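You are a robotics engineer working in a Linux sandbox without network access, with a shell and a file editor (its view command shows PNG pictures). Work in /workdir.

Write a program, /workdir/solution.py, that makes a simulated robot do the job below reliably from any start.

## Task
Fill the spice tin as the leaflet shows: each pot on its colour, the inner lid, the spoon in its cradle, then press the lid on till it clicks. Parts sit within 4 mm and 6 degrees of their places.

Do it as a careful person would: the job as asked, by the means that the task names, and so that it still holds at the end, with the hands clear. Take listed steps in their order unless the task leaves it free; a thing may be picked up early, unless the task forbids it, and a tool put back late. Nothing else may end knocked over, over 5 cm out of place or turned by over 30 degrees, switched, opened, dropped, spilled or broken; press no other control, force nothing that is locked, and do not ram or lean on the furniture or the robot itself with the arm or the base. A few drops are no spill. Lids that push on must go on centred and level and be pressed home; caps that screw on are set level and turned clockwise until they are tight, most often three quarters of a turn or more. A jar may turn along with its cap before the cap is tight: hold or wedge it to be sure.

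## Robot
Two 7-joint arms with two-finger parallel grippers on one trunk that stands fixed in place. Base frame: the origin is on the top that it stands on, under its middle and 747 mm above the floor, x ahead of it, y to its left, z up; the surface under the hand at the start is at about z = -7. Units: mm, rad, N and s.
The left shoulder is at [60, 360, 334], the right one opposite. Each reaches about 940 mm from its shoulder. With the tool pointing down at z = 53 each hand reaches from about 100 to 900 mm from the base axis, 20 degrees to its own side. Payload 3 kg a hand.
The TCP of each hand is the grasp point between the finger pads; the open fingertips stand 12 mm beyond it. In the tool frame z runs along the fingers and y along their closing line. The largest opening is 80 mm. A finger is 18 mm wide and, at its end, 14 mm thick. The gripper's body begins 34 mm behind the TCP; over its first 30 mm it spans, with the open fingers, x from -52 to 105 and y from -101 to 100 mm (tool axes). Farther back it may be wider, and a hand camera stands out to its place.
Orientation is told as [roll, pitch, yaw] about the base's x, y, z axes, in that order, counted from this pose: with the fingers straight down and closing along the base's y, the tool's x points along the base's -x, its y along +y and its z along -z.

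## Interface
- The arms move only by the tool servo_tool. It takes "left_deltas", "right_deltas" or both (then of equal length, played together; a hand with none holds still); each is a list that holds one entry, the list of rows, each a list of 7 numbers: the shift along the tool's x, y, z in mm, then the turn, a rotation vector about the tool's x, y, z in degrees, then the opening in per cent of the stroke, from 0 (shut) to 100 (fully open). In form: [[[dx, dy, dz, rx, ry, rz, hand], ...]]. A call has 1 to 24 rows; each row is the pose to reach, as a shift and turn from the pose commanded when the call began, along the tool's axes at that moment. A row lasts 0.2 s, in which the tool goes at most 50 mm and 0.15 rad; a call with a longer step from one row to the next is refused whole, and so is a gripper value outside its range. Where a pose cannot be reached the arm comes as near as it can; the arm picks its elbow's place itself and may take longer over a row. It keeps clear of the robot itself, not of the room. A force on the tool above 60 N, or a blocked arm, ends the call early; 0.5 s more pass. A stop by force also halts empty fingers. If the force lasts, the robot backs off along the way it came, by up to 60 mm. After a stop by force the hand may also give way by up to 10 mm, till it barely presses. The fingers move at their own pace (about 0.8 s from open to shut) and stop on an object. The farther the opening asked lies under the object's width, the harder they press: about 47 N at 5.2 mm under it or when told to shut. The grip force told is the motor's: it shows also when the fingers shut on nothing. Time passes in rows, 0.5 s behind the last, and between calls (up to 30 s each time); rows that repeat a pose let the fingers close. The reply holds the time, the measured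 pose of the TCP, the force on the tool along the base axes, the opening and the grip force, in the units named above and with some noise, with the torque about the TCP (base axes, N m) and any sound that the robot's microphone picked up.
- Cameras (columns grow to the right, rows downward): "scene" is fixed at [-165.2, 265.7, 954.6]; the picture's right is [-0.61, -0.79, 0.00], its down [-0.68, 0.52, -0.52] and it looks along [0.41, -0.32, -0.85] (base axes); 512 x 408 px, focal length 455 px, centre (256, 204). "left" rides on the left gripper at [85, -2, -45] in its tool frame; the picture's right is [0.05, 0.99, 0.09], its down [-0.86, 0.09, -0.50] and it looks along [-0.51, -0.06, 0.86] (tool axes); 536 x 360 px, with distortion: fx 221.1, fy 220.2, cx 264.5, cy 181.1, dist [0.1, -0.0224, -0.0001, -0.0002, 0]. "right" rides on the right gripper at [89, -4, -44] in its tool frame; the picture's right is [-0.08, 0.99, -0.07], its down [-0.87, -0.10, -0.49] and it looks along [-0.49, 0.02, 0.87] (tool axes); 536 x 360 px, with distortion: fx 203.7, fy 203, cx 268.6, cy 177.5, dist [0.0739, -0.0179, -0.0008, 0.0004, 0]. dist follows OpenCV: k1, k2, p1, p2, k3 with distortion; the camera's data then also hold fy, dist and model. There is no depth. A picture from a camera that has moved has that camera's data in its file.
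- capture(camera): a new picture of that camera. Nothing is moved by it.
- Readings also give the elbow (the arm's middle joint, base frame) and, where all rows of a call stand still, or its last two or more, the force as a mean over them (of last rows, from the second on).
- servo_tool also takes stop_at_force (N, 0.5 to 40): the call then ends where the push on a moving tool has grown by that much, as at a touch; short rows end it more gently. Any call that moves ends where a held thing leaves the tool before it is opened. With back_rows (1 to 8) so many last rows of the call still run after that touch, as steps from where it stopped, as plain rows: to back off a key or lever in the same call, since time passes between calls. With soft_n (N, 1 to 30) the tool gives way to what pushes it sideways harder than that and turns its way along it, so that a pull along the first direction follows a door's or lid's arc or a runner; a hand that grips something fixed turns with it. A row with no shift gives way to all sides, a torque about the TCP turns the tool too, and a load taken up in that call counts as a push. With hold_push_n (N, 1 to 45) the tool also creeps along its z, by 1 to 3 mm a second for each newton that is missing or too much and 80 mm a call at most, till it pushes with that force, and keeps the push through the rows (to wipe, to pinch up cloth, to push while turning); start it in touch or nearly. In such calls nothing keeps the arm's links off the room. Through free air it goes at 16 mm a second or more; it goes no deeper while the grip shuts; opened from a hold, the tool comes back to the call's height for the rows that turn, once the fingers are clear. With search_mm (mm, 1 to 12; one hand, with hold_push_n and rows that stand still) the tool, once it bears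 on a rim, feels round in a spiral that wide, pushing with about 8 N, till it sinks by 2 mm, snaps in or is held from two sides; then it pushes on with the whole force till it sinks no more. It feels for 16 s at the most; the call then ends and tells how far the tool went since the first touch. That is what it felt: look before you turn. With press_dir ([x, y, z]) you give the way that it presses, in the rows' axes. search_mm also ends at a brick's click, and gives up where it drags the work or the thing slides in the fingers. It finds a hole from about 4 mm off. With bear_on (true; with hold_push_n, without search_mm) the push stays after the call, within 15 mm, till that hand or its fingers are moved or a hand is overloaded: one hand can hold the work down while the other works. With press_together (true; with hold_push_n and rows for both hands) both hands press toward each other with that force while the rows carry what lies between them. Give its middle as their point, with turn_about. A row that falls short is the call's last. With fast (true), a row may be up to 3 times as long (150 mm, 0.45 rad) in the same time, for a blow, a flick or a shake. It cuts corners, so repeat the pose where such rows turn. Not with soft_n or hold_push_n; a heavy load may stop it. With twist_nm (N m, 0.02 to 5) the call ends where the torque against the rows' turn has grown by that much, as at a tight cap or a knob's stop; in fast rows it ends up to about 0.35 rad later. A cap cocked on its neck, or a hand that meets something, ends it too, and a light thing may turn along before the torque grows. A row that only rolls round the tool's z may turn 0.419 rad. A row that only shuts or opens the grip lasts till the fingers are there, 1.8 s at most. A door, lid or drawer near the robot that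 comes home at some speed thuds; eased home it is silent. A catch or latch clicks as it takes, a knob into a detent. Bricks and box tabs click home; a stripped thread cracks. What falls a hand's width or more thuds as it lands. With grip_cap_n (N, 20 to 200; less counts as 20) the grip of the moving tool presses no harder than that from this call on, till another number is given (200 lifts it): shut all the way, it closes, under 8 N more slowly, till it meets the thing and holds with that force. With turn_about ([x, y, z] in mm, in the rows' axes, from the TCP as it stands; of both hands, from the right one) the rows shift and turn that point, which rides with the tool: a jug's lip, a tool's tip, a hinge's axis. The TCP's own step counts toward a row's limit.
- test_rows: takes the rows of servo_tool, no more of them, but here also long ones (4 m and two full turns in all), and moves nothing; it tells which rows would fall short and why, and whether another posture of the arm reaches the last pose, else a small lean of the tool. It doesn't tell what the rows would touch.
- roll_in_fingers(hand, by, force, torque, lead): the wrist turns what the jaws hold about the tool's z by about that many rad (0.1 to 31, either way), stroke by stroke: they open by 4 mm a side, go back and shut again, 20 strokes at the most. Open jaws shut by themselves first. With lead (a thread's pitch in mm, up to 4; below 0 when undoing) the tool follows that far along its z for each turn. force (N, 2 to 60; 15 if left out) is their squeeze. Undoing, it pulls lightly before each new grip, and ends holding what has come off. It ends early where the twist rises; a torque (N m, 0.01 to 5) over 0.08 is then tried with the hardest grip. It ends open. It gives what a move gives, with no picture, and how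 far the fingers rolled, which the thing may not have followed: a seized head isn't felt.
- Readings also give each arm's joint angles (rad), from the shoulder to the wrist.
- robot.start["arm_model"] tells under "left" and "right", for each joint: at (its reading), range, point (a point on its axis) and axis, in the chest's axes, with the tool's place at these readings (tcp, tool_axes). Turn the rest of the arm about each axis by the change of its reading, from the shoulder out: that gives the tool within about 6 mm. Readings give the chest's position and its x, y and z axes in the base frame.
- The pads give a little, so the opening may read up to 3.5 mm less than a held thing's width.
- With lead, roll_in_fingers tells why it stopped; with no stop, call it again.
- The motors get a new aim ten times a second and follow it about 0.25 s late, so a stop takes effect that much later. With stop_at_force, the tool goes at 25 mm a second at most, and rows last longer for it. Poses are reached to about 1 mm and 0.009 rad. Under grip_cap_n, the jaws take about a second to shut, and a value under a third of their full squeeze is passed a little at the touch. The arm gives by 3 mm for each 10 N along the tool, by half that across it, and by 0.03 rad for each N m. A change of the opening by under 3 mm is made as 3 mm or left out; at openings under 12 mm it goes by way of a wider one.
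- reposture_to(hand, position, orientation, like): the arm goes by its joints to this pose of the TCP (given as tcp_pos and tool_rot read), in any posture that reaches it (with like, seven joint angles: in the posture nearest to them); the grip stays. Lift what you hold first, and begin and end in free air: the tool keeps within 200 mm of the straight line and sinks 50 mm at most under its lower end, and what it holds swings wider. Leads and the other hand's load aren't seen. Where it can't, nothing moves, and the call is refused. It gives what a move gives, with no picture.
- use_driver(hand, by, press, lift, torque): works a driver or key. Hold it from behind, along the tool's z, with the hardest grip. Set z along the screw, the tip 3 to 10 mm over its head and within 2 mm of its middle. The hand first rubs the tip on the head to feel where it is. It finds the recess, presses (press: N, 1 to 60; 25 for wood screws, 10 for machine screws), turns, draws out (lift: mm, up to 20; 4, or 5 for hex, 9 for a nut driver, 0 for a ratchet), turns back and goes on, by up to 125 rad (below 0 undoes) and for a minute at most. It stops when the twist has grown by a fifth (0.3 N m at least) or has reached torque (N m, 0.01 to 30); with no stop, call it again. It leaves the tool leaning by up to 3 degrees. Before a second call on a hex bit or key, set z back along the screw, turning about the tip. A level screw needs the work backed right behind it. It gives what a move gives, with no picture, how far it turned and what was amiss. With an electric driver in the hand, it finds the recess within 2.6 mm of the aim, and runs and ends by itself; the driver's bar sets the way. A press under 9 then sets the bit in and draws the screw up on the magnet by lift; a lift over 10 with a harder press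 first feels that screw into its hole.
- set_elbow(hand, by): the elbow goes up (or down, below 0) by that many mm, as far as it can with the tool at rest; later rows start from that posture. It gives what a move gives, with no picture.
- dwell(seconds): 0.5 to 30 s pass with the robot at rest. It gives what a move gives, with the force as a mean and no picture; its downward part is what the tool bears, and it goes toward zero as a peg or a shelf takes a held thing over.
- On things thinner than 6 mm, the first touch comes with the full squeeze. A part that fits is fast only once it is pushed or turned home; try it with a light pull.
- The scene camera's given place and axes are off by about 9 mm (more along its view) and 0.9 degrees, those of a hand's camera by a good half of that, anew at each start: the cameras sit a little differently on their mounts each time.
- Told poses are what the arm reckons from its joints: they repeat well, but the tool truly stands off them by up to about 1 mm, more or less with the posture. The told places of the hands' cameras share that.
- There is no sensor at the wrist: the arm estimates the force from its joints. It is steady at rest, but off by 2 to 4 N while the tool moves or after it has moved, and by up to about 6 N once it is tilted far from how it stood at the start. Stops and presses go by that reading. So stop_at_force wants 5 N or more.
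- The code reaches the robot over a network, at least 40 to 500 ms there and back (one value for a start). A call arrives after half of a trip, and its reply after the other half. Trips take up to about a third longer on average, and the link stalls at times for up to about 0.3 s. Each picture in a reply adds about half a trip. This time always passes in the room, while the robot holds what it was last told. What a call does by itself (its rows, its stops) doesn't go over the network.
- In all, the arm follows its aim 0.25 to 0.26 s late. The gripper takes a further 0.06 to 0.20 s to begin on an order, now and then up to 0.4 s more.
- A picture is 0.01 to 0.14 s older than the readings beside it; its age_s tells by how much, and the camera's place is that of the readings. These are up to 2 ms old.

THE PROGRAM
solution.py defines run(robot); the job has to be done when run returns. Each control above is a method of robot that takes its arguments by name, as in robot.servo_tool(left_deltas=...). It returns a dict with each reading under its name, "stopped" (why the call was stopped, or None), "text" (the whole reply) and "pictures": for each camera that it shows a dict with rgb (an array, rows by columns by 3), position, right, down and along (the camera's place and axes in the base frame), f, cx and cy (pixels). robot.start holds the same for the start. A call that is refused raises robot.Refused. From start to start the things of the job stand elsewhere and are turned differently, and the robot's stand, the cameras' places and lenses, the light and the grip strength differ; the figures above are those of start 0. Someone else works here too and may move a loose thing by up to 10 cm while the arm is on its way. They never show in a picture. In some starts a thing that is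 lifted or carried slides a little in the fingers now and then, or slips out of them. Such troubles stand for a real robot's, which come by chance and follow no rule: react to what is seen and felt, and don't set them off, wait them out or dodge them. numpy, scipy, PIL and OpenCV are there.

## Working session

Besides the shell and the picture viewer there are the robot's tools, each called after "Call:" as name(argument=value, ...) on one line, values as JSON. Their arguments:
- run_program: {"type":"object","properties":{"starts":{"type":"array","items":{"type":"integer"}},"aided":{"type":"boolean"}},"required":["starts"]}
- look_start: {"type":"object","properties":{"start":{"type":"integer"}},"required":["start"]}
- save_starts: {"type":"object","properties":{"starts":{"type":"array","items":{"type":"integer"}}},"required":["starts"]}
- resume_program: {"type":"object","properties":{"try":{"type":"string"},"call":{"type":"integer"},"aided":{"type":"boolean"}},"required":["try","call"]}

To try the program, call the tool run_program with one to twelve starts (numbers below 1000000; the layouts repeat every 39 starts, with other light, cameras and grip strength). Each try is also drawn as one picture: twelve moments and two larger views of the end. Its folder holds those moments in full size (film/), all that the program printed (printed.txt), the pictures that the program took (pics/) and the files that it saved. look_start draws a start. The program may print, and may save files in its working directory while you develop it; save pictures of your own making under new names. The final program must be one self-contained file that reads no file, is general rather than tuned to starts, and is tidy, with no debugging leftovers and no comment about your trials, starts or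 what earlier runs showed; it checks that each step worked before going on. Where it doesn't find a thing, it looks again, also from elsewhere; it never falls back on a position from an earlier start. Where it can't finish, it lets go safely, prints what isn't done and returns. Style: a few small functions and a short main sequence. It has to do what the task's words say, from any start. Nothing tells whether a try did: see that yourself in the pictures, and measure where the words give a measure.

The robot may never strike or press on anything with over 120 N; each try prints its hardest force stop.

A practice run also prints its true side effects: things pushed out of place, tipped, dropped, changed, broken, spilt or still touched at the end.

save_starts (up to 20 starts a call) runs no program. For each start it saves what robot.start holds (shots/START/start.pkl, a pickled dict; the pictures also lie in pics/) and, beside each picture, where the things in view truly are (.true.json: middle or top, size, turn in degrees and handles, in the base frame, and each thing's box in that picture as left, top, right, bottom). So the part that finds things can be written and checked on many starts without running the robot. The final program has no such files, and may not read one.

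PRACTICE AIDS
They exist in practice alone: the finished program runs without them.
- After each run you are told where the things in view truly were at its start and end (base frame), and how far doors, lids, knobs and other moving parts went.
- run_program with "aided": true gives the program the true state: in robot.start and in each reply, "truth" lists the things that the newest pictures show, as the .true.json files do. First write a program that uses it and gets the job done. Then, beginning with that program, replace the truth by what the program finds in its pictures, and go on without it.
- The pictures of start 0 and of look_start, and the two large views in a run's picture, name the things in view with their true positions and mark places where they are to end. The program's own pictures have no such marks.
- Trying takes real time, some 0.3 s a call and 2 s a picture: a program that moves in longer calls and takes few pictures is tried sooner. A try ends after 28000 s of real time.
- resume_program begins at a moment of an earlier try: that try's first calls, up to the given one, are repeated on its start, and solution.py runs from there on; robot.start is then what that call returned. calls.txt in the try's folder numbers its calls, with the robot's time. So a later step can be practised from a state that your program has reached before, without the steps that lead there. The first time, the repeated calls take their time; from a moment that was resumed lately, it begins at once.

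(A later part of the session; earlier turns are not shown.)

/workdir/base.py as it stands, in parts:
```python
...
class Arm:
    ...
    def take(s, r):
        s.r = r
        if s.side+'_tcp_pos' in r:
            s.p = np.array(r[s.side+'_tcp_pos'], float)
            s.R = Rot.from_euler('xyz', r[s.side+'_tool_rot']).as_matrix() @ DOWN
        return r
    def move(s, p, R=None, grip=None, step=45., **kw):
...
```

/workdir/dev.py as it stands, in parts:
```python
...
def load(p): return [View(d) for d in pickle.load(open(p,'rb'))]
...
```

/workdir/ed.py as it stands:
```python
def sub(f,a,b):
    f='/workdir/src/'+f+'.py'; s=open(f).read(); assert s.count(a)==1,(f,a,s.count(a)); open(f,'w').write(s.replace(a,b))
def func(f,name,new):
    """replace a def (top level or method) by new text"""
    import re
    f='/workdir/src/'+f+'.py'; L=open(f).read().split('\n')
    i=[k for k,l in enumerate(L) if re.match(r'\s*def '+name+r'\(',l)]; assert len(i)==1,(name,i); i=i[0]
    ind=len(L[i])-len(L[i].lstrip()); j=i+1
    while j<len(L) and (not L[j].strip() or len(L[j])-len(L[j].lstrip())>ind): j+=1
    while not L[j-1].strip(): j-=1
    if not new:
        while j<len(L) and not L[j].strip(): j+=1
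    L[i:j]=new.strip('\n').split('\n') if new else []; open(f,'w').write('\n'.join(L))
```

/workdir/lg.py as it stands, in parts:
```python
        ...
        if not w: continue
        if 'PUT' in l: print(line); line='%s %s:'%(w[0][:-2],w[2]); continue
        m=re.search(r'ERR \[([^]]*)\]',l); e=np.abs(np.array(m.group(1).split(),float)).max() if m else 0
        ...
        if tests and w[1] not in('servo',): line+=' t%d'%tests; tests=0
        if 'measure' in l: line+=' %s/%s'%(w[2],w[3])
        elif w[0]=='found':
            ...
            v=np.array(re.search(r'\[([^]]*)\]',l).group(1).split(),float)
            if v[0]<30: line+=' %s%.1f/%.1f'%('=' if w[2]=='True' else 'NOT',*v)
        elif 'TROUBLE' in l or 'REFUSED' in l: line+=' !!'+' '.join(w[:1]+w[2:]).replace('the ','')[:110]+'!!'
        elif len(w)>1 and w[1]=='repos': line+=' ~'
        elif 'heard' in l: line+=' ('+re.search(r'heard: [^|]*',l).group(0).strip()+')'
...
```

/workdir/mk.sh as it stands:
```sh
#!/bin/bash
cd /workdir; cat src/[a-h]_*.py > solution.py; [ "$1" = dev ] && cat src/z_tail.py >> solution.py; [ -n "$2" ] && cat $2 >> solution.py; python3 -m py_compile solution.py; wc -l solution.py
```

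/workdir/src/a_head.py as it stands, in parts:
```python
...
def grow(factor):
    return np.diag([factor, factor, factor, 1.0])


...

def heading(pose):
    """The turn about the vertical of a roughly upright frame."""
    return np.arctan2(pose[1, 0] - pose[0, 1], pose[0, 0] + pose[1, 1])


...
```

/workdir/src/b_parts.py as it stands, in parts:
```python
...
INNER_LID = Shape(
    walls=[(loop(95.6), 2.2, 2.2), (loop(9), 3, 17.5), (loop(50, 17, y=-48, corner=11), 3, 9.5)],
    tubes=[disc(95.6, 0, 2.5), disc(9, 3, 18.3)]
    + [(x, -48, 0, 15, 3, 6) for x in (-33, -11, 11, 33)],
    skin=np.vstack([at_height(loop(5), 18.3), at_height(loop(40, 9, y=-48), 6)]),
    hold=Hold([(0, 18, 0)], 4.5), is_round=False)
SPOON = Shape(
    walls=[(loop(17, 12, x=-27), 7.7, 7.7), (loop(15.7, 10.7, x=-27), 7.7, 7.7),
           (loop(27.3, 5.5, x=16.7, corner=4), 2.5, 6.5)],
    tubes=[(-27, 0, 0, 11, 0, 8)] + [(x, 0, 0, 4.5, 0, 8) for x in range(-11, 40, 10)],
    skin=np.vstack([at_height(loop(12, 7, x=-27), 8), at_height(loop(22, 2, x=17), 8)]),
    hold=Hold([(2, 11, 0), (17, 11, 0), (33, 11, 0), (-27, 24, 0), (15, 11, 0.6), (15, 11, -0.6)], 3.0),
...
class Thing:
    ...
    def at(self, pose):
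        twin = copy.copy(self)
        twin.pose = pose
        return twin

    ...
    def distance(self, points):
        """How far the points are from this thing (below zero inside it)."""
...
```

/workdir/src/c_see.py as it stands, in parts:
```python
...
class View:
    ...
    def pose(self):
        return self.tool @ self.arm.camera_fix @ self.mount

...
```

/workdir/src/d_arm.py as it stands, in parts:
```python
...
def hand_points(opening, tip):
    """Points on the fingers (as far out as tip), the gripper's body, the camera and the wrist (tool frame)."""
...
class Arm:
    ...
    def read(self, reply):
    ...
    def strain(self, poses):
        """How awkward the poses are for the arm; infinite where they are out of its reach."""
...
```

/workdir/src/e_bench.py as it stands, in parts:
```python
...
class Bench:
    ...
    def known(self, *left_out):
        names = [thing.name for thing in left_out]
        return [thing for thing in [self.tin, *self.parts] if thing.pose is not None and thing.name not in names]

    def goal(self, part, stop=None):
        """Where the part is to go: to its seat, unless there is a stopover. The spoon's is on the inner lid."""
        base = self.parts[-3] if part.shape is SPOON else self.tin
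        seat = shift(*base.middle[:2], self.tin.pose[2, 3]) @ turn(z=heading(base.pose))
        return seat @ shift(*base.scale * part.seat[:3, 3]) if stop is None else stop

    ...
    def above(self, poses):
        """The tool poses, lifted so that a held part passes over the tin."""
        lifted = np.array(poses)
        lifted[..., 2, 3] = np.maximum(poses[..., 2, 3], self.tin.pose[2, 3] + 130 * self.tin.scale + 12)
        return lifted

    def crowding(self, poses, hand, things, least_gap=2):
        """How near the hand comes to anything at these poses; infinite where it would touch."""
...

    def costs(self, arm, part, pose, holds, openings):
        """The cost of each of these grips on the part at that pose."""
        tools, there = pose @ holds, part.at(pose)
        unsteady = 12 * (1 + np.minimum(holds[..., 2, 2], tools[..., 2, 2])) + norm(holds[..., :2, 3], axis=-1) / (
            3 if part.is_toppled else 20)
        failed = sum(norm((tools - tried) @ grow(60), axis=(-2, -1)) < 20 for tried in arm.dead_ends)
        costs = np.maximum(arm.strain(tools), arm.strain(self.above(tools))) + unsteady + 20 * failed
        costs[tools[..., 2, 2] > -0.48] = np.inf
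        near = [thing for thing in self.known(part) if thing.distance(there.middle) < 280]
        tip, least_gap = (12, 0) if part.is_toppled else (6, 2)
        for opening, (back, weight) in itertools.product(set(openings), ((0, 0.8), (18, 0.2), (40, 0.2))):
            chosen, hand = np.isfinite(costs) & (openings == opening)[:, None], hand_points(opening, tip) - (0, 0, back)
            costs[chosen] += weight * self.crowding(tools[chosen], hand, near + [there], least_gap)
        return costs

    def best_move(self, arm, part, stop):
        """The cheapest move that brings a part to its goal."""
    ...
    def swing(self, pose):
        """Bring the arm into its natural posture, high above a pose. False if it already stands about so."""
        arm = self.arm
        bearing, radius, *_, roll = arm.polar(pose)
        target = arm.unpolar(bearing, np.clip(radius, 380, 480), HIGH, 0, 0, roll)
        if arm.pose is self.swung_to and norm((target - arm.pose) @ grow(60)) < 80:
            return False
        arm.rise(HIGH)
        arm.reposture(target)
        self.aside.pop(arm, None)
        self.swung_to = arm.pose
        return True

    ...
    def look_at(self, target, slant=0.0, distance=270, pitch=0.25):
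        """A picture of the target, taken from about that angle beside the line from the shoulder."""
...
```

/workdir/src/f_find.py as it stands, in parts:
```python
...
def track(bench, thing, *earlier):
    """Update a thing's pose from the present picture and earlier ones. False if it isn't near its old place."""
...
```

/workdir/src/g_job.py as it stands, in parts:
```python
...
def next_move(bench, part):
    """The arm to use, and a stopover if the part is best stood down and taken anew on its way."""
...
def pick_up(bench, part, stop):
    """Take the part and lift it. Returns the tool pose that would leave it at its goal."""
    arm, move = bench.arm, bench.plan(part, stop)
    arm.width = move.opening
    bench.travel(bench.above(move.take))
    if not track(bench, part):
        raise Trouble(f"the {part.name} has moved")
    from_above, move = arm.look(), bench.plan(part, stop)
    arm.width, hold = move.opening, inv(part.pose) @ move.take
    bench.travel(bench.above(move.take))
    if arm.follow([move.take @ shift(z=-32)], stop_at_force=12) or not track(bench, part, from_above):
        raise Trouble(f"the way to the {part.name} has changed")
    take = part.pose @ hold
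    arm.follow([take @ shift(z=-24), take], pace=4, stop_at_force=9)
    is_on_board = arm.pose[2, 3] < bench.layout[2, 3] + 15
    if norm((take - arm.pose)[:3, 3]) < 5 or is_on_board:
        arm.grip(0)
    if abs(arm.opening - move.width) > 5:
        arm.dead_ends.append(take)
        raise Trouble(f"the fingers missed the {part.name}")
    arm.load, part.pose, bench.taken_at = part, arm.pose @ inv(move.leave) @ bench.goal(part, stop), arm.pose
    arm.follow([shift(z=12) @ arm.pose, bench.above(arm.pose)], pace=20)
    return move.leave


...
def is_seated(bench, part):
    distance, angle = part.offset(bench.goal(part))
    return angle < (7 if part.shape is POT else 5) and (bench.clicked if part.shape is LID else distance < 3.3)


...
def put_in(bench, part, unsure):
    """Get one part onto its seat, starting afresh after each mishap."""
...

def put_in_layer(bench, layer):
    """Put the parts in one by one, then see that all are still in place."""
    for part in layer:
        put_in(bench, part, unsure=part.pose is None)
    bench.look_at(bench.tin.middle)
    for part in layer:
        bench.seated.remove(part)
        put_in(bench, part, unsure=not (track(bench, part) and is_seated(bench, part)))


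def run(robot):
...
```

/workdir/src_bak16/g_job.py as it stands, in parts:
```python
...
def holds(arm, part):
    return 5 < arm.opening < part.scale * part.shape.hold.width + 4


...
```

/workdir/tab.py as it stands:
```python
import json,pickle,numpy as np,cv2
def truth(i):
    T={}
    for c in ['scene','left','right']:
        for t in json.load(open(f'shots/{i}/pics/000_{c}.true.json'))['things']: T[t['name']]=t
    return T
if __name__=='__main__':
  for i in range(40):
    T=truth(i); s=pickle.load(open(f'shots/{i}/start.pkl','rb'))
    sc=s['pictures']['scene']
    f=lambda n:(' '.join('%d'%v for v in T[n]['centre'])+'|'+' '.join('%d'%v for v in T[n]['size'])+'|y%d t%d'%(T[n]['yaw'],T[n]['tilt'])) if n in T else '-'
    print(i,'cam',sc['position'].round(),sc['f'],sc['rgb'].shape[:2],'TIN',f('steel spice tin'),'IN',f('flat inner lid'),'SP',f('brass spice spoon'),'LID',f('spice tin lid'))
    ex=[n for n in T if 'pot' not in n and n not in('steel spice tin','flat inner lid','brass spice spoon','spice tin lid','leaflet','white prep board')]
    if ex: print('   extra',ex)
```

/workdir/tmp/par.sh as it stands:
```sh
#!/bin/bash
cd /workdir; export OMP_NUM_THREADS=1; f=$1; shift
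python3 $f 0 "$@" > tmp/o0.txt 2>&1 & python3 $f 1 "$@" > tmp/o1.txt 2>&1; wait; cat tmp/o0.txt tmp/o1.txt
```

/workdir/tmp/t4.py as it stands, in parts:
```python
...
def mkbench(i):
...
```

```bash
cd /workdir && cat > tmp/e4.py <<'EOF'
from ed import *
sub('g_job','if abs(arm.opening - move.width) > 5:','if not 0.6 * move.width < arm.opening < move.width + 5:')
func('e_bench','costs','''
    def costs(self, arm, part, pose, holds, openings):
        """The cost of each of these grips on the part at that pose."""
        tools, there = pose @ holds, part.at(pose)
        costs = np.maximum(arm.strain(tools), arm.strain(self.above(tools)))
        costs += 12 * (1 + np.minimum(holds[..., 2, 2], tools[..., 2, 2]))  # leaning
        costs += norm(holds[..., :2, 3], axis=-1) / (3 if part.is_toppled else 20)  # off centre
        costs += sum(20 * np.exp(-(apart(tools, tried) / 35) ** 2) for tried in arm.dead_ends)
        costs[tools[..., 2, 2] > -0.48] = np.inf
        near = [thing for thing in self.known(part) if thing.distance(there.middle) < 280]
        tip, least_gap = (12, 0) if part.is_toppled else (6, 2)
        for opening, (back, weight) in itertools.product(set(openings), ((0, 0.8), (18, 0.2), (40, 0.2))):
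            chosen, hand = np.isfinite(costs) & (openings == opening)[:, None], hand_points(opening, tip) - (0, 0, back)
            costs[chosen] += weight * self.crowding(tools[chosen], hand, near + [there], least_gap)
        return costs
''')
sub('e_bench','norm((target - arm.pose) @ grow(60)) < 80','apart(target, arm.pose) < 80')
sub('a_head','''def heading(''','''def apart(poses, pose):
    """How far poses are from a pose, with a degree counting about as much as 1.5 mm."""
    return norm((poses - pose) @ grow(60), axis=(-2, -1))


def heading(''')
func('g_job','put_in_layer','''
def put_in_layer(bench, layer):
    """Put the parts in one by one, then see from several sides that all are in place."""
    for part in layer:
        put_in(bench, part, unsure=part.pose is None)
    views = [bench.look_at(bench.tin.middle, bench.arm.sign * slant, 230, 0.1) for slant in (-1.2, -0.3, 0.6)]
    for part in layer:
        bench.seated.remove(part)
        put_in(bench, part, unsure=not (track(bench, part, *views[:-1]) and is_seated(bench, part)))
''')
EOF
PYTHONPATH=. python3 tmp/e4.py; cat > tmp/t13.py <<'EOF'
import sys; sys.path.insert(0,'/workdir/tmp')
from t4 import *
def md(b,p,a,st):
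    m=b.best_move(a,p,st); return '%s%d/%d,%d'%(a.side[0].upper(),m.cost,np.degrees(np.arccos(-m.take[2,2]))+.5,np.degrees(np.arccos(-m.leave[2,2]))+.5)+(' w%d'%m.opening if p.is_toppled else '')
for i in list(range(39))[int(sys.argv[1])::2]:
    b=mkbench(131 if i==14 else i); out=[]; t0=time.time()
    if not b: continue
    if i==14: b.parts[1].pose=pickle.load(open('runs/021_start14/shots.pkl','rb'))[30]['things']['red pot']
    if i==35: b.parts[1].pose=pickle.load(open('runs/021_start35/shots.pkl','rb'))[25]['things']['red pot']
    for p in b.parts:
        s=p.name[:3]+':'
        if p.shape is SPOON and b.parts[-3].shape is not INNER_LID: continue
        for _ in range(3):
            try: a,st=next_move(b,p)
            except Trouble: s+='NONE'; break
            s+=md(b,p,a,st); b.arm=a; p.pose=b.goal(p,st)
            if st is None: break
            s+='>'
        out.append(s)
    print(i,' '.join(out),round(time.time()-t0,1))
EOF
tmp/par.sh tmp/t13.py
```

```text
0 pur:L9/10,10 red:L10/10,10 yel:L10/0,0 ora:L10/0,0 gre:R9/0,0 blu:R10/10,10 bla:R9/0,0 inn:R9/0,0 spo:R20/38,38 lid:R11/20,20 2.3
2 pur:L9/10,10 red:L11/0,0 yel:L9/0,0 ora:R9/0,0 gre:R9/0,0 blu:R10/10,10 bla:R10/0,0 inn:R9/0,0 spo:R19/38,38 lid:R12/20,20 2.1
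4 pur:L9/0,0 yel:L10/10,10 ora:L9/0,0 gre:L9/0,0 blu:L10/0,0 bla:L10/10,10 inn:L9/10,10 spo:L17/20,20>L7/0,0 lid:R12/20,20 7.3
6 pur:L10/10,10 red:L9/0,0 yel:L9/0,0 ora:R9/0,0 gre:R9/0,0 blu:R9/0,0 bla:R9/0,0 inn:R9/10,10 spo:L8/10,10 lid:R11/20,20 2.2
8 pur:L10/10,10 red:R10/0,0 yel:R12/10,10 ora:R9/0,0 gre:R10/10,10 blu:R9/0,0 bla:R10/0,0 inn:R10/0,0 spo:R10/20,20>R7/0,0 lid:R11/20,20 5.4
10 pur:R9/0,0 red:R9/0,0 yel:R9/0,0 ora:R9/0,0 gre:R9/0,0 blu:R9/0,0 bla:R13/10,10 inn:R9/0,0 lid:R13/30,30 1.8
12 pur:L9/0,0 red:L9/0,0 yel:L9/0,0 ora:R9/0,0 gre:R9/0,0 blu:R11/10,10 bla:R10/10,10 inn:R9/0,0 spo:R14/30,30 lid:R11/20,20 2.1
14 pur:L9/0,0 red:R18/31,30>R9/0,0 yel:R10/0,0 ora:R9/0,0 gre:R10/10,10 blu:R9/0,0 bla:R11/10,10 inn:R9/0,0 spo:L9/10,10 lid:R11/10,10 3.2
16 pur:L9/0,0 red:L10/0,0 yel:R9/0,0 ora:R9/0,0 gre:R10/10,10 blu:R9/0,0 bla:R11/10,10 inn:R9/0,0 spo:L12/20,20 lid:R10/10,10 2.1
18 pur:L9/0,0 red:L10/0,0 yel:L9/0,0 ora:L10/10,10 gre:R9/0,0 blu:R10/0,0 bla:R10/0,0 inn:R9/0,0 spo:R16/38,38 lid:R11/20,20 2.1
20 pur:R9/0,0 red:R9/0,0 yel:R10/0,0 ora:R9/0,0 gre:R9/0,0 blu:R9/0,0 bla:R10/10,10 inn:R9/0,0 spo:L9/10,10 lid:R10/10,10 2.1
22 pur:L12/20,20 red:L9/0,0 yel:L9/0,0 ora:L10/10,10 gre:L9/0,0 blu:L11/10,10 bla:R11/10,10 inn:R9/0,0 lid:R13/30,30 1.9
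24 pur:L11/20,20 red:L10/10,10 yel:L10/10,10 ora:L30/30,30 gre:L18/20,20 blu:L17/20,20 bla:L18/20,20 inn:L11/20,20 lid:L11/20,20 1.3
30 pur:L11/10,10 red:L9/0,0 yel:L9/0,0 ora:R9/0,0 gre:R10/10,10 blu:R9/0,0 bla:R9/0,0 inn:R9/0,0 spo:L8/0,0 lid:R11/20,20 2.2
34 pur:L12/20,20 red:L9/0,0 yel:L9/0,0 ora:L12/10,10 gre:L13/10,10 blu:L22/20,20 bla:L14/20,20 inn:L9/10,10 spo:L20/38,38 lid:L11/10,10 1.4
38 pur:R9/0,0 red:R9/0,0 yel:R9/0,0 ora:R10/10,10 gre:R9/0,0 blu:R10/10,10 bla:R10/0,0 inn:R10/20,20 spo:L16/20,20 lid:R11/20,20 2.1
1 pur:L9/0,0 red:L10/0,0 yel:L11/10,10 ora:L10/10,10 gre:R10/10,10 blu:R11/10,10 bla:R9/0,0 inn:R9/0,0 spo:R21/38,38 lid:R11/20,20 2.0
5 pur:L9/0,0 red:L10/0,0 yel:L9/0,0 ora:L14/20,20 gre:L10/10,10 blu:L10/10,10 bla:L12/20,20 inn:L9/10,10 spo:L8/10,10 lid:L9/0,0 2.0
9 pur:L13/20,20 red:L9/0,0 yel:L9/0,0 ora:L12/20,20 gre:L9/0,0 blu:L10/0,0 bla:R9/0,0 inn:R9/0,0 spo:L8/10,10 lid:L14/20,20 2.1
11 pur:L9/0,0 red:L10/0,0 yel:L9/0,0 ora:L9/0,0 gre:L11/10,10 blu:L10/10,10 bla:L10/10,10 inn:L9/10,10 spo:L15/20,20>L7/0,0 lid:R11/20,20 9.1
13 pur:L9/0,0 yel:L9/0,0 gre:L10/0,0 blu:L10/0,0 bla:L9/0,0 inn:L9/0,0 spo:R21/45,45 lid:R10/10,10 1.6
15 pur:L12/20,20 red:L11/10,10 yel:L10/10,10 ora:L15/20,20 gre:L22/20,20 blu:L26/20,20 bla:L9/0,0>R11/10,10 inn:L11/20,20 spo:L21/38,38 lid:L12/20,20 2.3
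19 pur:L12/20,20 red:L12/20,20 yel:L10/10,10 ora:L9/0,0 gre:L9/0,0 blu:L12/10,10 bla:L9/0,0 inn:L9/0,0 spo:L8/0,0 lid:R13/30,30 2.1
21 pur:L9/0,0 red:L12/20,20 yel:L9/0,0 ora:L9/0,0 gre:R10/0,0 blu:R10/10,10 bla:R9/0,0 inn:R9/0,0 spo:R23/45,45>R8/10,10 lid:R11/10,10 9.3
23 pur:L9/0,0 red:R13/20,20 yel:R10/0,0 ora:R11/0,0 gre:R9/0,0 blu:R10/10,10 bla:R10/10,10 inn:R9/0,0 spo:L18/20,20 lid:R11/20,20 2.2
25 pur:L10/10,10 red:L9/0,0 yel:L9/0,0 ora:L11/10,10 gre:L12/20,20 blu:L9/0,0 bla:L9/0,0 inn:L9/0,0 spo:L14/10,10 lid:R12/20,20 2.3
27 pur:L13/20,20 red:L10/10,10 yel:L10/10,10 ora:L19/20,20 gre:L13/10,10 blu:L10/10,10>R22/10,10 bla:L19/20,20 inn:L12/20,20 spo:L13/38,38>L19/38,38 lid:L11/20,20 6.2
29 pur:L20/38,38>L10/10,10 red:L10/0,0 yel:L9/0,0 ora:L18/38,38>L10/10,10 gre:L11/10,10 blu:L12/10,10 bla:L12/20,20 inn:L10/10,10 spo:L9/20,20 lid:L10/10,10 3.2
31 pur:L13/20,20 red:L13/20,20 yel:L10/0,0 gre:L17/20,20 blu:L17/20,20 bla:L18/20,20 inn:L10/20,20 spo:L14/38,38 lid:L11/20,20 1.3
33 pur:L9/0,0 red:L13/20,20 yel:L9/0,0 ora:L9/0,0 gre:L10/10,10 blu:L9/0,0 bla:R10/10,10 inn:R9/0,0 spo:R12/30,30 lid:R10/10,10 2.5
35 pur:L13/20,20 red:L22/44,45>L12/10,10 yel:L10/10,10 ora:L20/20,20 gre:L29/30,30 blu:L25/30,30 bla:L25/30,30 inn:L12/20,20 spo:L9/20,20>L27/45,45 lid:L13/30,30 5.8
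37 pur:L9/0,0 red:L9/0,0 yel:L11/10,10 ora:L9/0,0 gre:L9/0,0 blu:R10/10,10 bla:R9/0,0 inn:R9/0,0 spo:L17/20,20>L7/0,0 lid:R11/20,20 9.8
```

```bash
cd /workdir && ./mk.sh dev && python3 - <<'EOF'
s=open('lg.py').read()
s=s.replace("if v[0]<30: line+=' %s%.1f/%.1f'%('=' if w[2]=='True' else 'NOT',*v)","x=' %s%.1f/%.1f'%('=' if w[2]=='True' else 'NOT',*v)\n            if v[0]<30 and (v[0]>1.7 or v[1]>2) and not line.endswith(x): line+=x")
s=s.replace("elif len(w)>1 and w[1]=='repos'","elif 'held thing left' in l: line+=' SLIP'\n        elif len(w)>1 and w[1]=='repos'").replace("if 'measure' in l:","if ' measure ' in l:")
s=s.replace("elif 'TROUBLE' in l or","elif 'TROUBLE' in l and 'held thing left' in l: pass\n        elif 'TROUBLE' in l or")
s=s.replace("if 'PUT' in l: print(line); line='%s %s:'%(w[0][:-2],w[2]); continue","if 'PUT' in l: print(line,end='\\n' if len(line)>40 else ' | '); line='%s %s:'%(w[0][:-2],w[2][:3]); continue")
open('lg.py','w').write(s)
EOF
./lg.py 021_start4
```

```text
1279 solution.py
== 021_start4
 ~ ~ ~ s1.085/sc0.87 ~ ~ ~ s1.083/sc0.83 [lid c[ 187.4 -565. 19.7] yaw14.2 tilt4.5 ERR [-1.6 -1. -3.3] ttilt 4 (49.0s)]
75 pur: L dz1.1 | 134 red: L dz0.2 | 162 yel: L dz0.6 | 194 ora: L dz0.5 | 223 gre: L dz0.1 | 254 blu: L SLIP <SEEK #48 T blue e1 tilt0/0> L SLIP <SEEK #55 T blue e0 tilt0/0> L SLIP <SEEK #62 T blue e0 tilt0/0> L dz0.2
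385 bla: L dz-0.3 {#73 purple ok sc0.65 mm0.23 e2.0 dt4} =2.1/4.2 =2.4/0.0 {#73 green ok sc0.53 mm0.34 e1.0 dt0} {#73 black ok sc0.65 mm0.13 e0.6 dt6} =0.5/5.7
418 inn: L {#77 inner held ok sc0.54 mm-1.00 e0.8 dt0} dz0.4
450 spo: left STOPOVER [432.9 132.7 2.2] t2 ~ {#80 spoon ok sc0.57 mm0.15 e2.1 dt2} {#81 spoon ok sc0.56 mm0.11 e2.1 dt0} SLIP <SEEK #86 T spoon e1 tilt0/0> left STOPOVER [432.9 132.7 2.2] {#87 spoon ok sc0.61 mm0.16 e5.1 dt4} {#88 spoon ok sc0.52 mm0.15 e4.2 dt6} dz1.0 {#91 spoon ok sc0.72 mm0.14 e5.7 dt4} L {#92 spoon ok sc0.69 mm0.14 e5.7 dt0} dz2.7 {#97 spoon ok sc0.67 mm0.15 e3.4 dt3} NOT3.3/2.8
569 spo: <SEEK #102 T spoon e1 tilt0/0> | 580 lid: R ~ ~ dz0.3 (heard: snap) =2.0/0.0 =1.9/0.0 END 637.9 cpu 82.5
```

Call:
run_program(starts=[14,27,29,34,23,28,38,36,26,32,24,31], aided=true)

```text
start 14: the program ran to its end; ended at 421 s after 413 calls; force stops 0; side effects: none; picture: runs/024_start14/film.png
truly, at the start (base frame, mm): yellow spice pot middle [486.0, -8.0, 38.0], turned -170.0 degrees; red spice pot middle [131.0, 248.0, 33.0], turned 153.0 degrees; green spice pot middle [267.0, 302.0, 38.0], turned -72.0 degrees; black spice pot middle [383.0, 358.0, 26.0], turned 119.0 degrees; blue spice pot middle [414.0, 190.0, 38.0], turned -154.0 degrees; orange spice pot middle [159.0, 186.0, 38.0], turned -90.0 degrees; purple spice pot middle [419.0, 272.0, 38.0], turned 92.0 degrees; flat inner lid middle [437.0, -258.0, 20.0], turned 10.0 degrees; brass spice spoon middle [261.0, -250.0, 22.0], turned -83.0 degrees; spice tin lid middle [326.0, -469.0, 33.0], turned -32.0 degrees; leaflet middle [644.0, -80.0, 132.0], turned -84.0 degrees
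truly, at the end (base frame, mm): yellow spice pot middle [486.0, -8.0, 38.0], turned -170.0 degrees; red spice pot middle [131.0, 248.0, 33.0], turned 153.0 degrees; green spice pot middle [267.0, 302.0, 38.0], turned -72.0 degrees; black spice pot middle [383.0, 358.0, 26.0], turned 119.0 degrees; blue spice pot middle [414.0, 190.0, 38.0], turned -154.0 degrees; orange spice pot middle [159.0, 186.0, 38.0], turned -90.0 degrees; purple spice pot middle [319.0, -38.0, 42.0], turned 98.0 degrees; flat inner lid middle [437.0, -258.0, 20.0], turned 10.0 degrees; brass spice spoon middle [261.0, -250.0, 22.0], turned -83.0 degrees; spice tin lid middle [326.0, -469.0, 33.0], turned -32.0 degrees; white spoon middle [422.0, 848.0, 9.0], turned -69.0 degrees; wooden tasting tray middle [431.0, 858.0, 9.0], turned -84.0 degrees; blue ramekin middle [506.0, 904.0, 24.0], turned -84.0 degrees; steel spice tin middle [319.0, -38.0, 48.0], turned -83.0 degrees
Stopped: the red pot is not in place (the right arm can't move the red pot). Not put in: red pot, yellow pot, orange pot, green pot, blue pot, black pot, inner lid, spoon, lid.

start 27: the program ran to its end; ended at 606 s after 508 calls; force stops 0; side effects: none; picture: runs/024_start27/film.png
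truly, at the start (base frame, mm): yellow spice pot middle [236.0, 731.0, 34.0], turned -42.0 degrees; red spice pot middle [411.0, 572.0, 34.0], turned 106.0 degrees; green spice pot middle [449.0, 658.0, 34.0], turned 114.0 degrees; black spice pot middle [319.0, 817.0, 23.0], turned 178.0 degrees; blue spice pot middle [228.0, 611.0, 34.0], turned 103.0 degrees; orange spice pot middle [439.0, 755.0, 34.0], turned 120.0 degrees; purple spice pot middle [352.0, 687.0, 34.0], turned 80.0 degrees; flat inner lid middle [418.0, 227.0, 16.0], turned 73.0 degrees; brass spice spoon middle [222.0, 221.0, 17.0], turned -91.0 degrees; spice tin lid middle [238.0, -32.0, 28.0], turned 26.0 degrees; steel spice tin middle [306.0, 429.0, 45.0], turned -91.0 degrees; white prep board middle [335.0, 349.0, 4.0], turned -91.0 degrees; leaflet middle [620.0, 346.0, 128.0], turned -91.0 degrees
truly, at the end (base frame, mm): yellow spice pot middle [364.0, 395.0, 39.0], turned -47.0 degrees; red spice pot middle [365.0, 462.0, 39.0], turned 115.0 degrees; green spice pot middle [307.0, 496.0, 39.0], turned 95.0 degrees; black spice pot middle [319.0, 817.0, 23.0], turned 178.0 degrees; blue spice pot middle [323.0, 107.0, 34.0], turned 29.0 degrees; orange spice pot middle [306.0, 362.0, 39.0], turned 145.0 degrees; purple spice pot middle [306.0, 429.0, 39.0], turned 88.0 degrees; flat inner lid middle [418.0, 227.0, 16.0], turned 73.0 degrees; brass spice spoon middle [222.0, 221.0, 17.0], turned -91.0 degrees; spice tin lid middle [238.0, -32.0, 28.0], turned 26.0 degrees
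Stopped: the blue pot is not in place (the right arm can't move the blue pot). Not put in: blue pot, black pot, inner lid, spoon, lid.

start 29: the program ran to its end; ended at 583 s after 402 calls; force stops 0; side effects: none; picture: runs/024_start29/film.png
truly, at the start (base frame, mm): yellow spice pot middle [454.0, 589.0, 25.0], turned -71.0 degrees; red spice pot middle [476.0, 341.0, 36.0], turned -19.0 degrees; green spice pot middle [443.0, 470.0, 36.0], turned 102.0 degrees; black spice pot middle [351.0, 517.0, 36.0], turned 19.0 degrees; blue spice pot middle [445.0, 401.0, 36.0], turned -53.0 degrees; orange spice pot middle [174.0, 497.0, 31.0], turned -64.0 degrees; purple spice pot middle [228.0, 364.0, 36.0], turned -30.0 degrees; flat inner lid middle [430.0, -3.0, 19.0], turned 95.0 degrees; brass spice spoon middle [249.0, -7.0, 20.0], turned -90.0 degrees; spice tin lid middle [278.0, -184.0, 32.0], turned 139.0 degrees; leaflet middle [644.0, 93.0, 131.0], turned -90.0 degrees; white prep board middle [362.0, 115.0, 7.0], turned -90.0 degrees; steel spice tin middle [332.0, 190.0, 47.0], turned -90.0 degrees
truly, at the end (base frame, mm): spice tin lid middle [332.0, 192.0, 96.0], turned 143.0 degrees; steel spice tin middle [332.0, 192.0, 47.0], turned -90.0 degrees; white prep board middle [362.0, 115.0, 7.0], turned -90.0 degrees; green t-shirt middle [425.0, -551.0, 0.0], its own corners (two of the hem, then the upper outer ends) [[274.0, -755.0, 0.0], [575.0, -756.0, 1.0], [655.0, -450.0, 1.0], [195.0, -449.0, 1.0]], the middle of its top edge [425.0, -370.0, 0.0], 100% lying open; leaflet middle [644.0, 93.0, 131.0], turned -90.0 degrees
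Done: the tin is filled and its lid has clicked home.

start 34: the program ran to its end; ended at 443 s after 321 calls; force stops 0; side effects: none; picture: runs/024_start34/film.png
truly, at the start (base frame, mm): yellow spice pot middle [361.0, 738.0, 20.0], turned -2.0 degrees; red spice pot middle [395.0, 508.0, 32.0], turned -58.0 degrees; green spice pot middle [429.0, 587.0, 32.0], turned -162.0 degrees; black spice pot middle [237.0, 670.0, 32.0], turned 25.0 degrees; blue spice pot middle [543.0, 712.0, 20.0], turned -119.0 degrees; orange spice pot middle [342.0, 633.0, 32.0], turned 173.0 degrees; purple spice pot middle [244.0, 548.0, 32.0], turned -96.0 degrees; flat inner lid middle [439.0, 123.0, 15.0], turned -130.0 degrees; brass spice spoon middle [260.0, 143.0, 16.0], turned -92.0 degrees; spice tin lid middle [249.0, -120.0, 24.0], turned -37.0 degrees; leaflet middle [668.0, 259.0, 126.0], turned -92.0 degrees; steel spice tin middle [350.0, 342.0, 43.0], turned -92.0 degrees; white prep board middle [376.0, 264.0, 3.0], turned -92.0 degrees
truly, at the end (base frame, mm): spice tin lid middle [349.0, 343.0, 92.0], turned -5.0 degrees; steel spice tin middle [349.0, 343.0, 43.0], turned -92.0 degrees; white prep board middle [376.0, 264.0, 3.0], turned -92.0 degrees; green t-shirt middle [417.0, -403.0, -4.0], its own corners (two of the hem, then the upper outer ends) [[259.0, -602.0, -5.0], [560.0, -613.0, -4.0], [651.0, -310.0, -4.0], [190.0, -294.0, -4.0]], the middle of its top edge [423.0, -223.0, -5.0], 100% lying open; leaflet middle [668.0, 259.0, 126.0], turned -92.0 degrees
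Done: the tin is filled and its lid has clicked home.

start 23: the program ran to its end; ended at 530 s after 375 calls; force stops 0; side effects: none; picture: runs/024_start23/film.png
truly, at the start (base frame, mm): yellow spice pot middle [373.0, 296.0, 32.0], turned 52.0 degrees; red spice pot middle [101.0, 230.0, 32.0], turned -29.0 degrees; green spice pot middle [219.0, 127.0, 32.0], turned -147.0 degrees; black spice pot middle [259.0, 310.0, 26.0], turned 71.0 degrees; blue spice pot middle [334.0, 149.0, 32.0], turned -57.0 degrees; orange spice pot middle [200.0, 251.0, 32.0], turned 70.0 degrees; purple spice pot middle [408.0, 30.0, 32.0], turned 129.0 degrees; flat inner lid middle [378.0, -258.0, 15.0], turned -121.0 degrees; brass spice spoon middle [200.0, -255.0, 17.0], turned -84.0 degrees; spice tin lid middle [271.0, -553.0, 26.0], turned 163.0 degrees; leaflet middle [573.0, -116.0, 128.0], turned -86.0 degrees; white prep board middle [294.0, -123.0, 4.0], turned -84.0 degrees; steel spice tin middle [259.0, -52.0, 41.0], turned -84.0 degrees
truly, at the end (base frame, mm): blue spice pot middle [210.0, -86.0, 35.0], turned -59.0 degrees; purple spice pot middle [258.0, -50.0, 35.0], turned 93.0 degrees; flat inner lid middle [258.0, -51.0, 72.0], turned -85.0 degrees; brass spice spoon middle [213.0, -56.0, 72.0], turned -85.0 degrees; spice tin lid middle [259.0, -51.0, 87.0], turned -138.0 degrees; steel spice tin middle [259.0, -51.0, 41.0], turned -84.0 degrees; white prep board middle [294.0, -123.0, 4.0], turned -84.0 degrees; leaflet middle [573.0, -116.0, 128.0], turned -86.0 degrees; white spoon middle [398.0, 857.0, 5.0], turned -69.0 degrees; wooden tasting tray middle [407.0, 868.0, 5.0], turned -84.0 degrees; blue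 ramekin middle [489.0, 917.0, 22.0], turned -84.0 degrees
Done: the tin is filled and its lid has clicked home.

start 28: the program ran to its end; ended at 590 s after 399 calls; force stops 0; side effects: none; picture: runs/024_start28/film.png
truly, at the start (base frame, mm): yellow spice pot middle [522.0, 327.0, 23.0], turned 43.0 degrees; red spice pot middle [263.0, 128.0, 27.0], turned -136.0 degrees; green spice pot middle [459.0, 206.0, 27.0], turned 53.0 degrees; black spice pot middle [389.0, 368.0, 16.0], turned -73.0 degrees; blue spice pot middle [389.0, 166.0, 27.0], turned 86.0 degrees; orange spice pot middle [155.0, 246.0, 16.0], turned -10.0 degrees; purple spice pot middle [482.0, 11.0, 27.0], turned -73.0 degrees; flat inner lid middle [455.0, -235.0, 11.0], turned 79.0 degrees; brass spice spoon middle [253.0, -247.0, 13.0], turned 90.0 degrees; spice tin lid middle [311.0, -417.0, 23.0], turned 33.0 degrees; leaflet middle [657.0, -76.0, 123.0], turned -91.0 degrees
truly, at the end (base frame, mm): spice tin lid middle [337.0, -42.0, 85.0], turned 35.0 degrees; steel spice tin middle [337.0, -42.0, 37.0], turned -90.0 degrees; green t-shirt middle [428.0, -786.0, -8.0], its own corners (two of the hem, then the upper outer ends) [[276.0, -990.0, -8.0], [577.0, -991.0, -7.0], [659.0, -686.0, -7.0], [198.0, -684.0, -7.0]], the middle of its top edge [429.0, -606.0, -8.0], 100% lying open; white prep board middle [366.0, -120.0, -1.0], turned -90.0 degrees; leaflet middle [657.0, -76.0, 123.0], turned -91.0 degrees
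Done: the tin is filled and its lid has clicked home.

start 38: the program ran to its end; ended at 529 s after 376 calls; force stops 0; side effects: none; picture: runs/024_start38/film.png
truly, at the start (base frame, mm): yellow spice pot middle [235.0, 81.0, 33.0], turned -44.0 degrees; red spice pot middle [354.0, 262.0, 33.0], turned -144.0 degrees; green spice pot middle [468.0, 233.0, 33.0], turned -174.0 degrees; black spice pot middle [459.0, 40.0, 33.0], turned -108.0 degrees; blue spice pot middle [449.0, -73.0, 33.0], turned 25.0 degrees; orange spice pot middle [351.0, 161.0, 33.0], turned 50.0 degrees; purple spice pot middle [249.0, 239.0, 33.0], turned 107.0 degrees; flat inner lid middle [347.0, -322.0, 15.0], turned 179.0 degrees; brass spice spoon middle [198.0, -281.0, 17.0], turned 85.0 degrees; spice tin lid middle [229.0, -555.0, 28.0], turned -4.0 degrees; leaflet middle [606.0, -191.0, 126.0], turned -95.0 degrees; white prep board middle [323.0, -164.0, 3.0], turned -95.0 degrees; steel spice tin middle [301.0, -82.0, 43.0], turned -95.0 degrees
truly, at the end (base frame, mm): flat inner lid middle [302.0, -81.0, 76.0], turned -95.0 degrees; brass spice spoon middle [253.0, -76.0, 77.0], turned -95.0 degrees; spice tin lid middle [301.0, -81.0, 93.0], turned 63.0 degrees; steel spice tin middle [301.0, -81.0, 43.0], turned -95.0 degrees; white prep board middle [323.0, -163.0, 3.0], turned -95.0 degrees; wooden tasting tray middle [621.0, 754.0, 3.0], turned -91.0 degrees; white spoon middle [611.0, 744.0, 3.0], turned -76.0 degrees; leaflet middle [606.0, -191.0, 126.0], turned -95.0 degrees; blue ramekin middle [716.0, 819.0, 19.0], turned -95.0 degrees
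Done: the tin is filled and its lid has clicked home.

start 36: the program ran to its end; ended at 997 s after 705 calls; force stops 0; side effects: none; picture: runs/024_start36/film.png
truly, at the start (base frame, mm): yellow spice pot middle [192.0, 262.0, 28.0], turned 105.0 degrees; red spice pot middle [284.0, 87.0, 28.0], turned 35.0 degrees; green spice pot middle [392.0, 187.0, 28.0], turned -13.0 degrees; black spice pot middle [335.0, 325.0, 16.0], turned 95.0 degrees; blue spice pot middle [444.0, -12.0, 28.0], turned -86.0 degrees; orange spice pot middle [432.0, 272.0, 28.0], turned 81.0 degrees; purple spice pot middle [197.0, 144.0, 28.0], turned 51.0 degrees; flat inner lid middle [425.0, -244.0, 12.0], turned 115.0 degrees; brass spice spoon middle [238.0, -264.0, 14.0], turned 97.0 degrees; spice tin lid middle [270.0, -500.0, 23.0], turned -176.0 degrees; leaflet middle [634.0, -180.0, 124.0], turned -87.0 degrees
truly, at the end (base frame, mm): flat inner lid middle [318.0, -63.0, 68.0], turned -88.0 degrees; brass spice spoon middle [272.0, -66.0, 69.0], turned -88.0 degrees; spice tin lid middle [319.0, -61.0, 84.0], turned -130.0 degrees; steel spice tin middle [319.0, -61.0, 38.0], turned -87.0 degrees; white prep board middle [343.0, -139.0, 1.0], turned -88.0 degrees; leaflet middle [634.0, -180.0, 124.0], turned -87.0 degrees; wooden tasting tray middle [502.0, 857.0, 1.0], turned -103.0 degrees; blue ramekin middle [595.0, 884.0, 16.0], turned -88.0 degrees
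Stopped: the lid is not in place (the lid doesn't go in). Not put in: lid.

start 26: the program ran to its end; ended at 600 s after 416 calls; force stops 0; side effects: none; picture: runs/024_start26/film.png
truly, at the start (base frame, mm): yellow spice pot middle [248.0, 263.0, 35.0], turned 151.0 degrees; red spice pot middle [137.0, 127.0, 31.0], turned 8.0 degrees; green spice pot middle [404.0, 247.0, 35.0], turned -119.0 degrees; black spice pot middle [188.0, 226.0, 35.0], turned -166.0 degrees; blue spice pot middle [370.0, 331.0, 23.0], turned -174.0 degrees; orange spice pot middle [435.0, 3.0, 35.0], turned 3.0 degrees; purple spice pot middle [270.0, 95.0, 35.0], turned 62.0 degrees; flat inner lid middle [442.0, -259.0, 17.0], turned 89.0 degrees; brass spice spoon middle [250.0, -275.0, 19.0], turned -84.0 degrees; spice tin lid middle [282.0, -541.0, 27.0], turned 4.0 degrees; leaflet middle [628.0, -110.0, 129.0], turned -84.0 degrees
truly, at the end (base frame, mm): flat inner lid middle [308.0, -69.0, 78.0], turned -85.0 degrees; brass spice spoon middle [260.0, -73.0, 79.0], turned -84.0 degrees; spice tin lid middle [308.0, -69.0, 95.0], turned 16.0 degrees; steel spice tin middle [308.0, -69.0, 45.0], turned -84.0 degrees; white prep board middle [345.0, -141.0, 6.0], turned -84.0 degrees; white spoon middle [442.0, 818.0, 6.0], turned -55.0 degrees; wooden tasting tray middle [448.0, 830.0, 6.0], turned -70.0 degrees; leaflet middle [628.0, -110.0, 129.0], turned -84.0 degrees; blue ramekin middle [530.0, 899.0, 22.0], turned -84.0 degrees
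Done: the tin is filled and its lid has clicked home.

start 32: the program ran to its end; ended at 407 s after 305 calls; force stops 0; side effects: spice spoon is still touched; picture: runs/024_start32/film.png
truly, at the start (base frame, mm): yellow spice pot middle [421.0, 335.0, 18.0], turned -30.0 degrees; red spice pot middle [312.0, 179.0, 29.0], turned 17.0 degrees; green spice pot middle [439.0, 233.0, 29.0], turned -106.0 degrees; black spice pot middle [300.0, 287.0, 24.0], turned 103.0 degrees; blue spice pot middle [213.0, 72.0, 29.0], turned 42.0 degrees; orange spice pot middle [208.0, 223.0, 29.0], turned -148.0 degrees; purple spice pot middle [451.0, -66.0, 29.0], turned -46.0 degrees; flat inner lid middle [407.0, -247.0, 13.0], turned 163.0 degrees; brass spice spoon middle [221.0, -273.0, 15.0], turned -87.0 degrees; spice tin lid middle [308.0, -457.0, 25.0], turned 31.0 degrees; leaflet middle [617.0, -162.0, 125.0], turned -88.0 degrees; white prep board middle [325.0, -146.0, 2.0], turned -87.0 degrees
truly, at the end (base frame, mm): yellow spice pot middle [346.0, -100.0, 33.0], turned -29.0 degrees; red spice pot middle [344.0, -40.0, 33.0], turned -56.0 degrees; purple spice pot middle [293.0, -73.0, 33.0], turned -62.0 degrees; flat inner lid middle [292.0, -74.0, 70.0], turned -88.0 degrees; brass spice spoon middle [227.0, -267.0, 43.0], turned -88.0 degrees; spice tin lid middle [308.0, -457.0, 25.0], turned 31.0 degrees; white prep board middle [325.0, -146.0, 2.0], turned -87.0 degrees; steel spice tin middle [293.0, -73.0, 39.0], turned -87.0 degrees; wooden tasting tray middle [493.0, 804.0, 3.0], turned -82.0 degrees; leaflet middle [617.0, -162.0, 125.0], turned -88.0 degrees; blue ramekin middle [571.0, 855.0, 19.0],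 turned -82.0 degrees
Stopped: the spoon is not in place (the right arm stopped: out of reach). Not put in: spoon, lid.

start 24: the program ran to its end; ended at 598 s after 375 calls; force stops 0; side effects: none; picture: runs/024_start24/film.png
truly, at the start (base frame, mm): yellow spice pot middle [428.0, 699.0, 18.0], turned -122.0 degrees; red spice pot middle [482.0, 584.0, 29.0], turned 19.0 degrees; green spice pot middle [177.0, 597.0, 29.0], turned 6.0 degrees; black spice pot middle [483.0, 451.0, 29.0], turned 63.0 degrees; blue spice pot middle [384.0, 572.0, 29.0], turned -177.0 degrees; orange spice pot middle [188.0, 483.0, 29.0], turned 170.0 degrees; purple spice pot middle [479.0, 326.0, 29.0], turned 120.0 degrees; flat inner lid middle [431.0, 118.0, 13.0], turned 69.0 degrees; spice tin lid middle [300.0, -173.0, 25.0], turned -178.0 degrees; leaflet middle [640.0, 241.0, 126.0], turned -88.0 degrees; white prep board middle [355.0, 229.0, 2.0], turned -88.0 degrees; steel spice tin middle [323.0, 306.0, 39.0], turned -88.0 degrees
truly, at the end (base frame, mm): spice tin lid middle [324.0, 306.0, 85.0], turned -167.0 degrees; steel spice tin middle [324.0, 306.0, 39.0], turned -88.0 degrees; white prep board middle [355.0, 229.0, 2.0], turned -88.0 degrees; green t-shirt middle [447.0, -433.0, -5.0], its own corners (two of the hem, then the upper outer ends) [[305.0, -643.0, -5.0], [606.0, -631.0, -4.0], [673.0, -322.0, -4.0], [213.0, -341.0, -4.0]], the middle of its top edge [440.0, -253.0, -5.0], 100% lying open; leaflet middle [640.0, 241.0, 126.0], turned -88.0 degrees
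Done: the tin is filled and its lid has clicked home.

start 31: the program ran to its end; ended at 665 s after 384 calls; force stops 0; side effects: none; picture: runs/024_start31/film.png
truly, at the start (base frame, mm): yellow spice pot middle [443.0, 630.0, 31.0], turned 36.0 degrees; red spice pot middle [254.0, 515.0, 36.0], turned -168.0 degrees; green spice pot middle [397.0, 490.0, 36.0], turned 95.0 degrees; black spice pot middle [330.0, 643.0, 24.0], turned -165.0 degrees; blue spice pot middle [464.0, 263.0, 36.0], turned -37.0 degrees; purple spice pot middle [309.0, 398.0, 36.0], turned -160.0 degrees; flat inner lid middle [392.0, 72.0, 19.0], turned -177.0 degrees; brass spice spoon middle [239.0, 56.0, 21.0], turned -86.0 degrees; spice tin lid middle [170.0, -114.0, 29.0], turned -175.0 degrees; leaflet middle [622.0, 203.0, 131.0], turned -86.0 degrees; white prep board middle [338.0, 186.0, 8.0], turned -86.0 degrees; steel spice tin middle [306.0, 260.0, 46.0], turned -86.0 degrees
truly, at the end (base frame, mm): spice tin lid middle [306.0, 260.0, 93.0], turned -167.0 degrees; steel spice tin middle [306.0, 260.0, 46.0], turned -86.0 degrees; white prep board middle [338.0, 186.0, 8.0], turned -86.0 degrees; green t-shirt middle [444.0, -474.0, 1.0], its own corners (two of the hem, then the upper outer ends) [[306.0, -688.0, 0.0], [607.0, -669.0, 1.0], [668.0, -359.0, 2.0], [208.0, -387.0, 2.0]], the middle of its top edge [433.0, -294.0, 0.0], 100% lying open; leaflet middle [622.0, 203.0, 131.0], turned -86.0 degrees
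Done: the tin is filled and its lid has clicked home.
```

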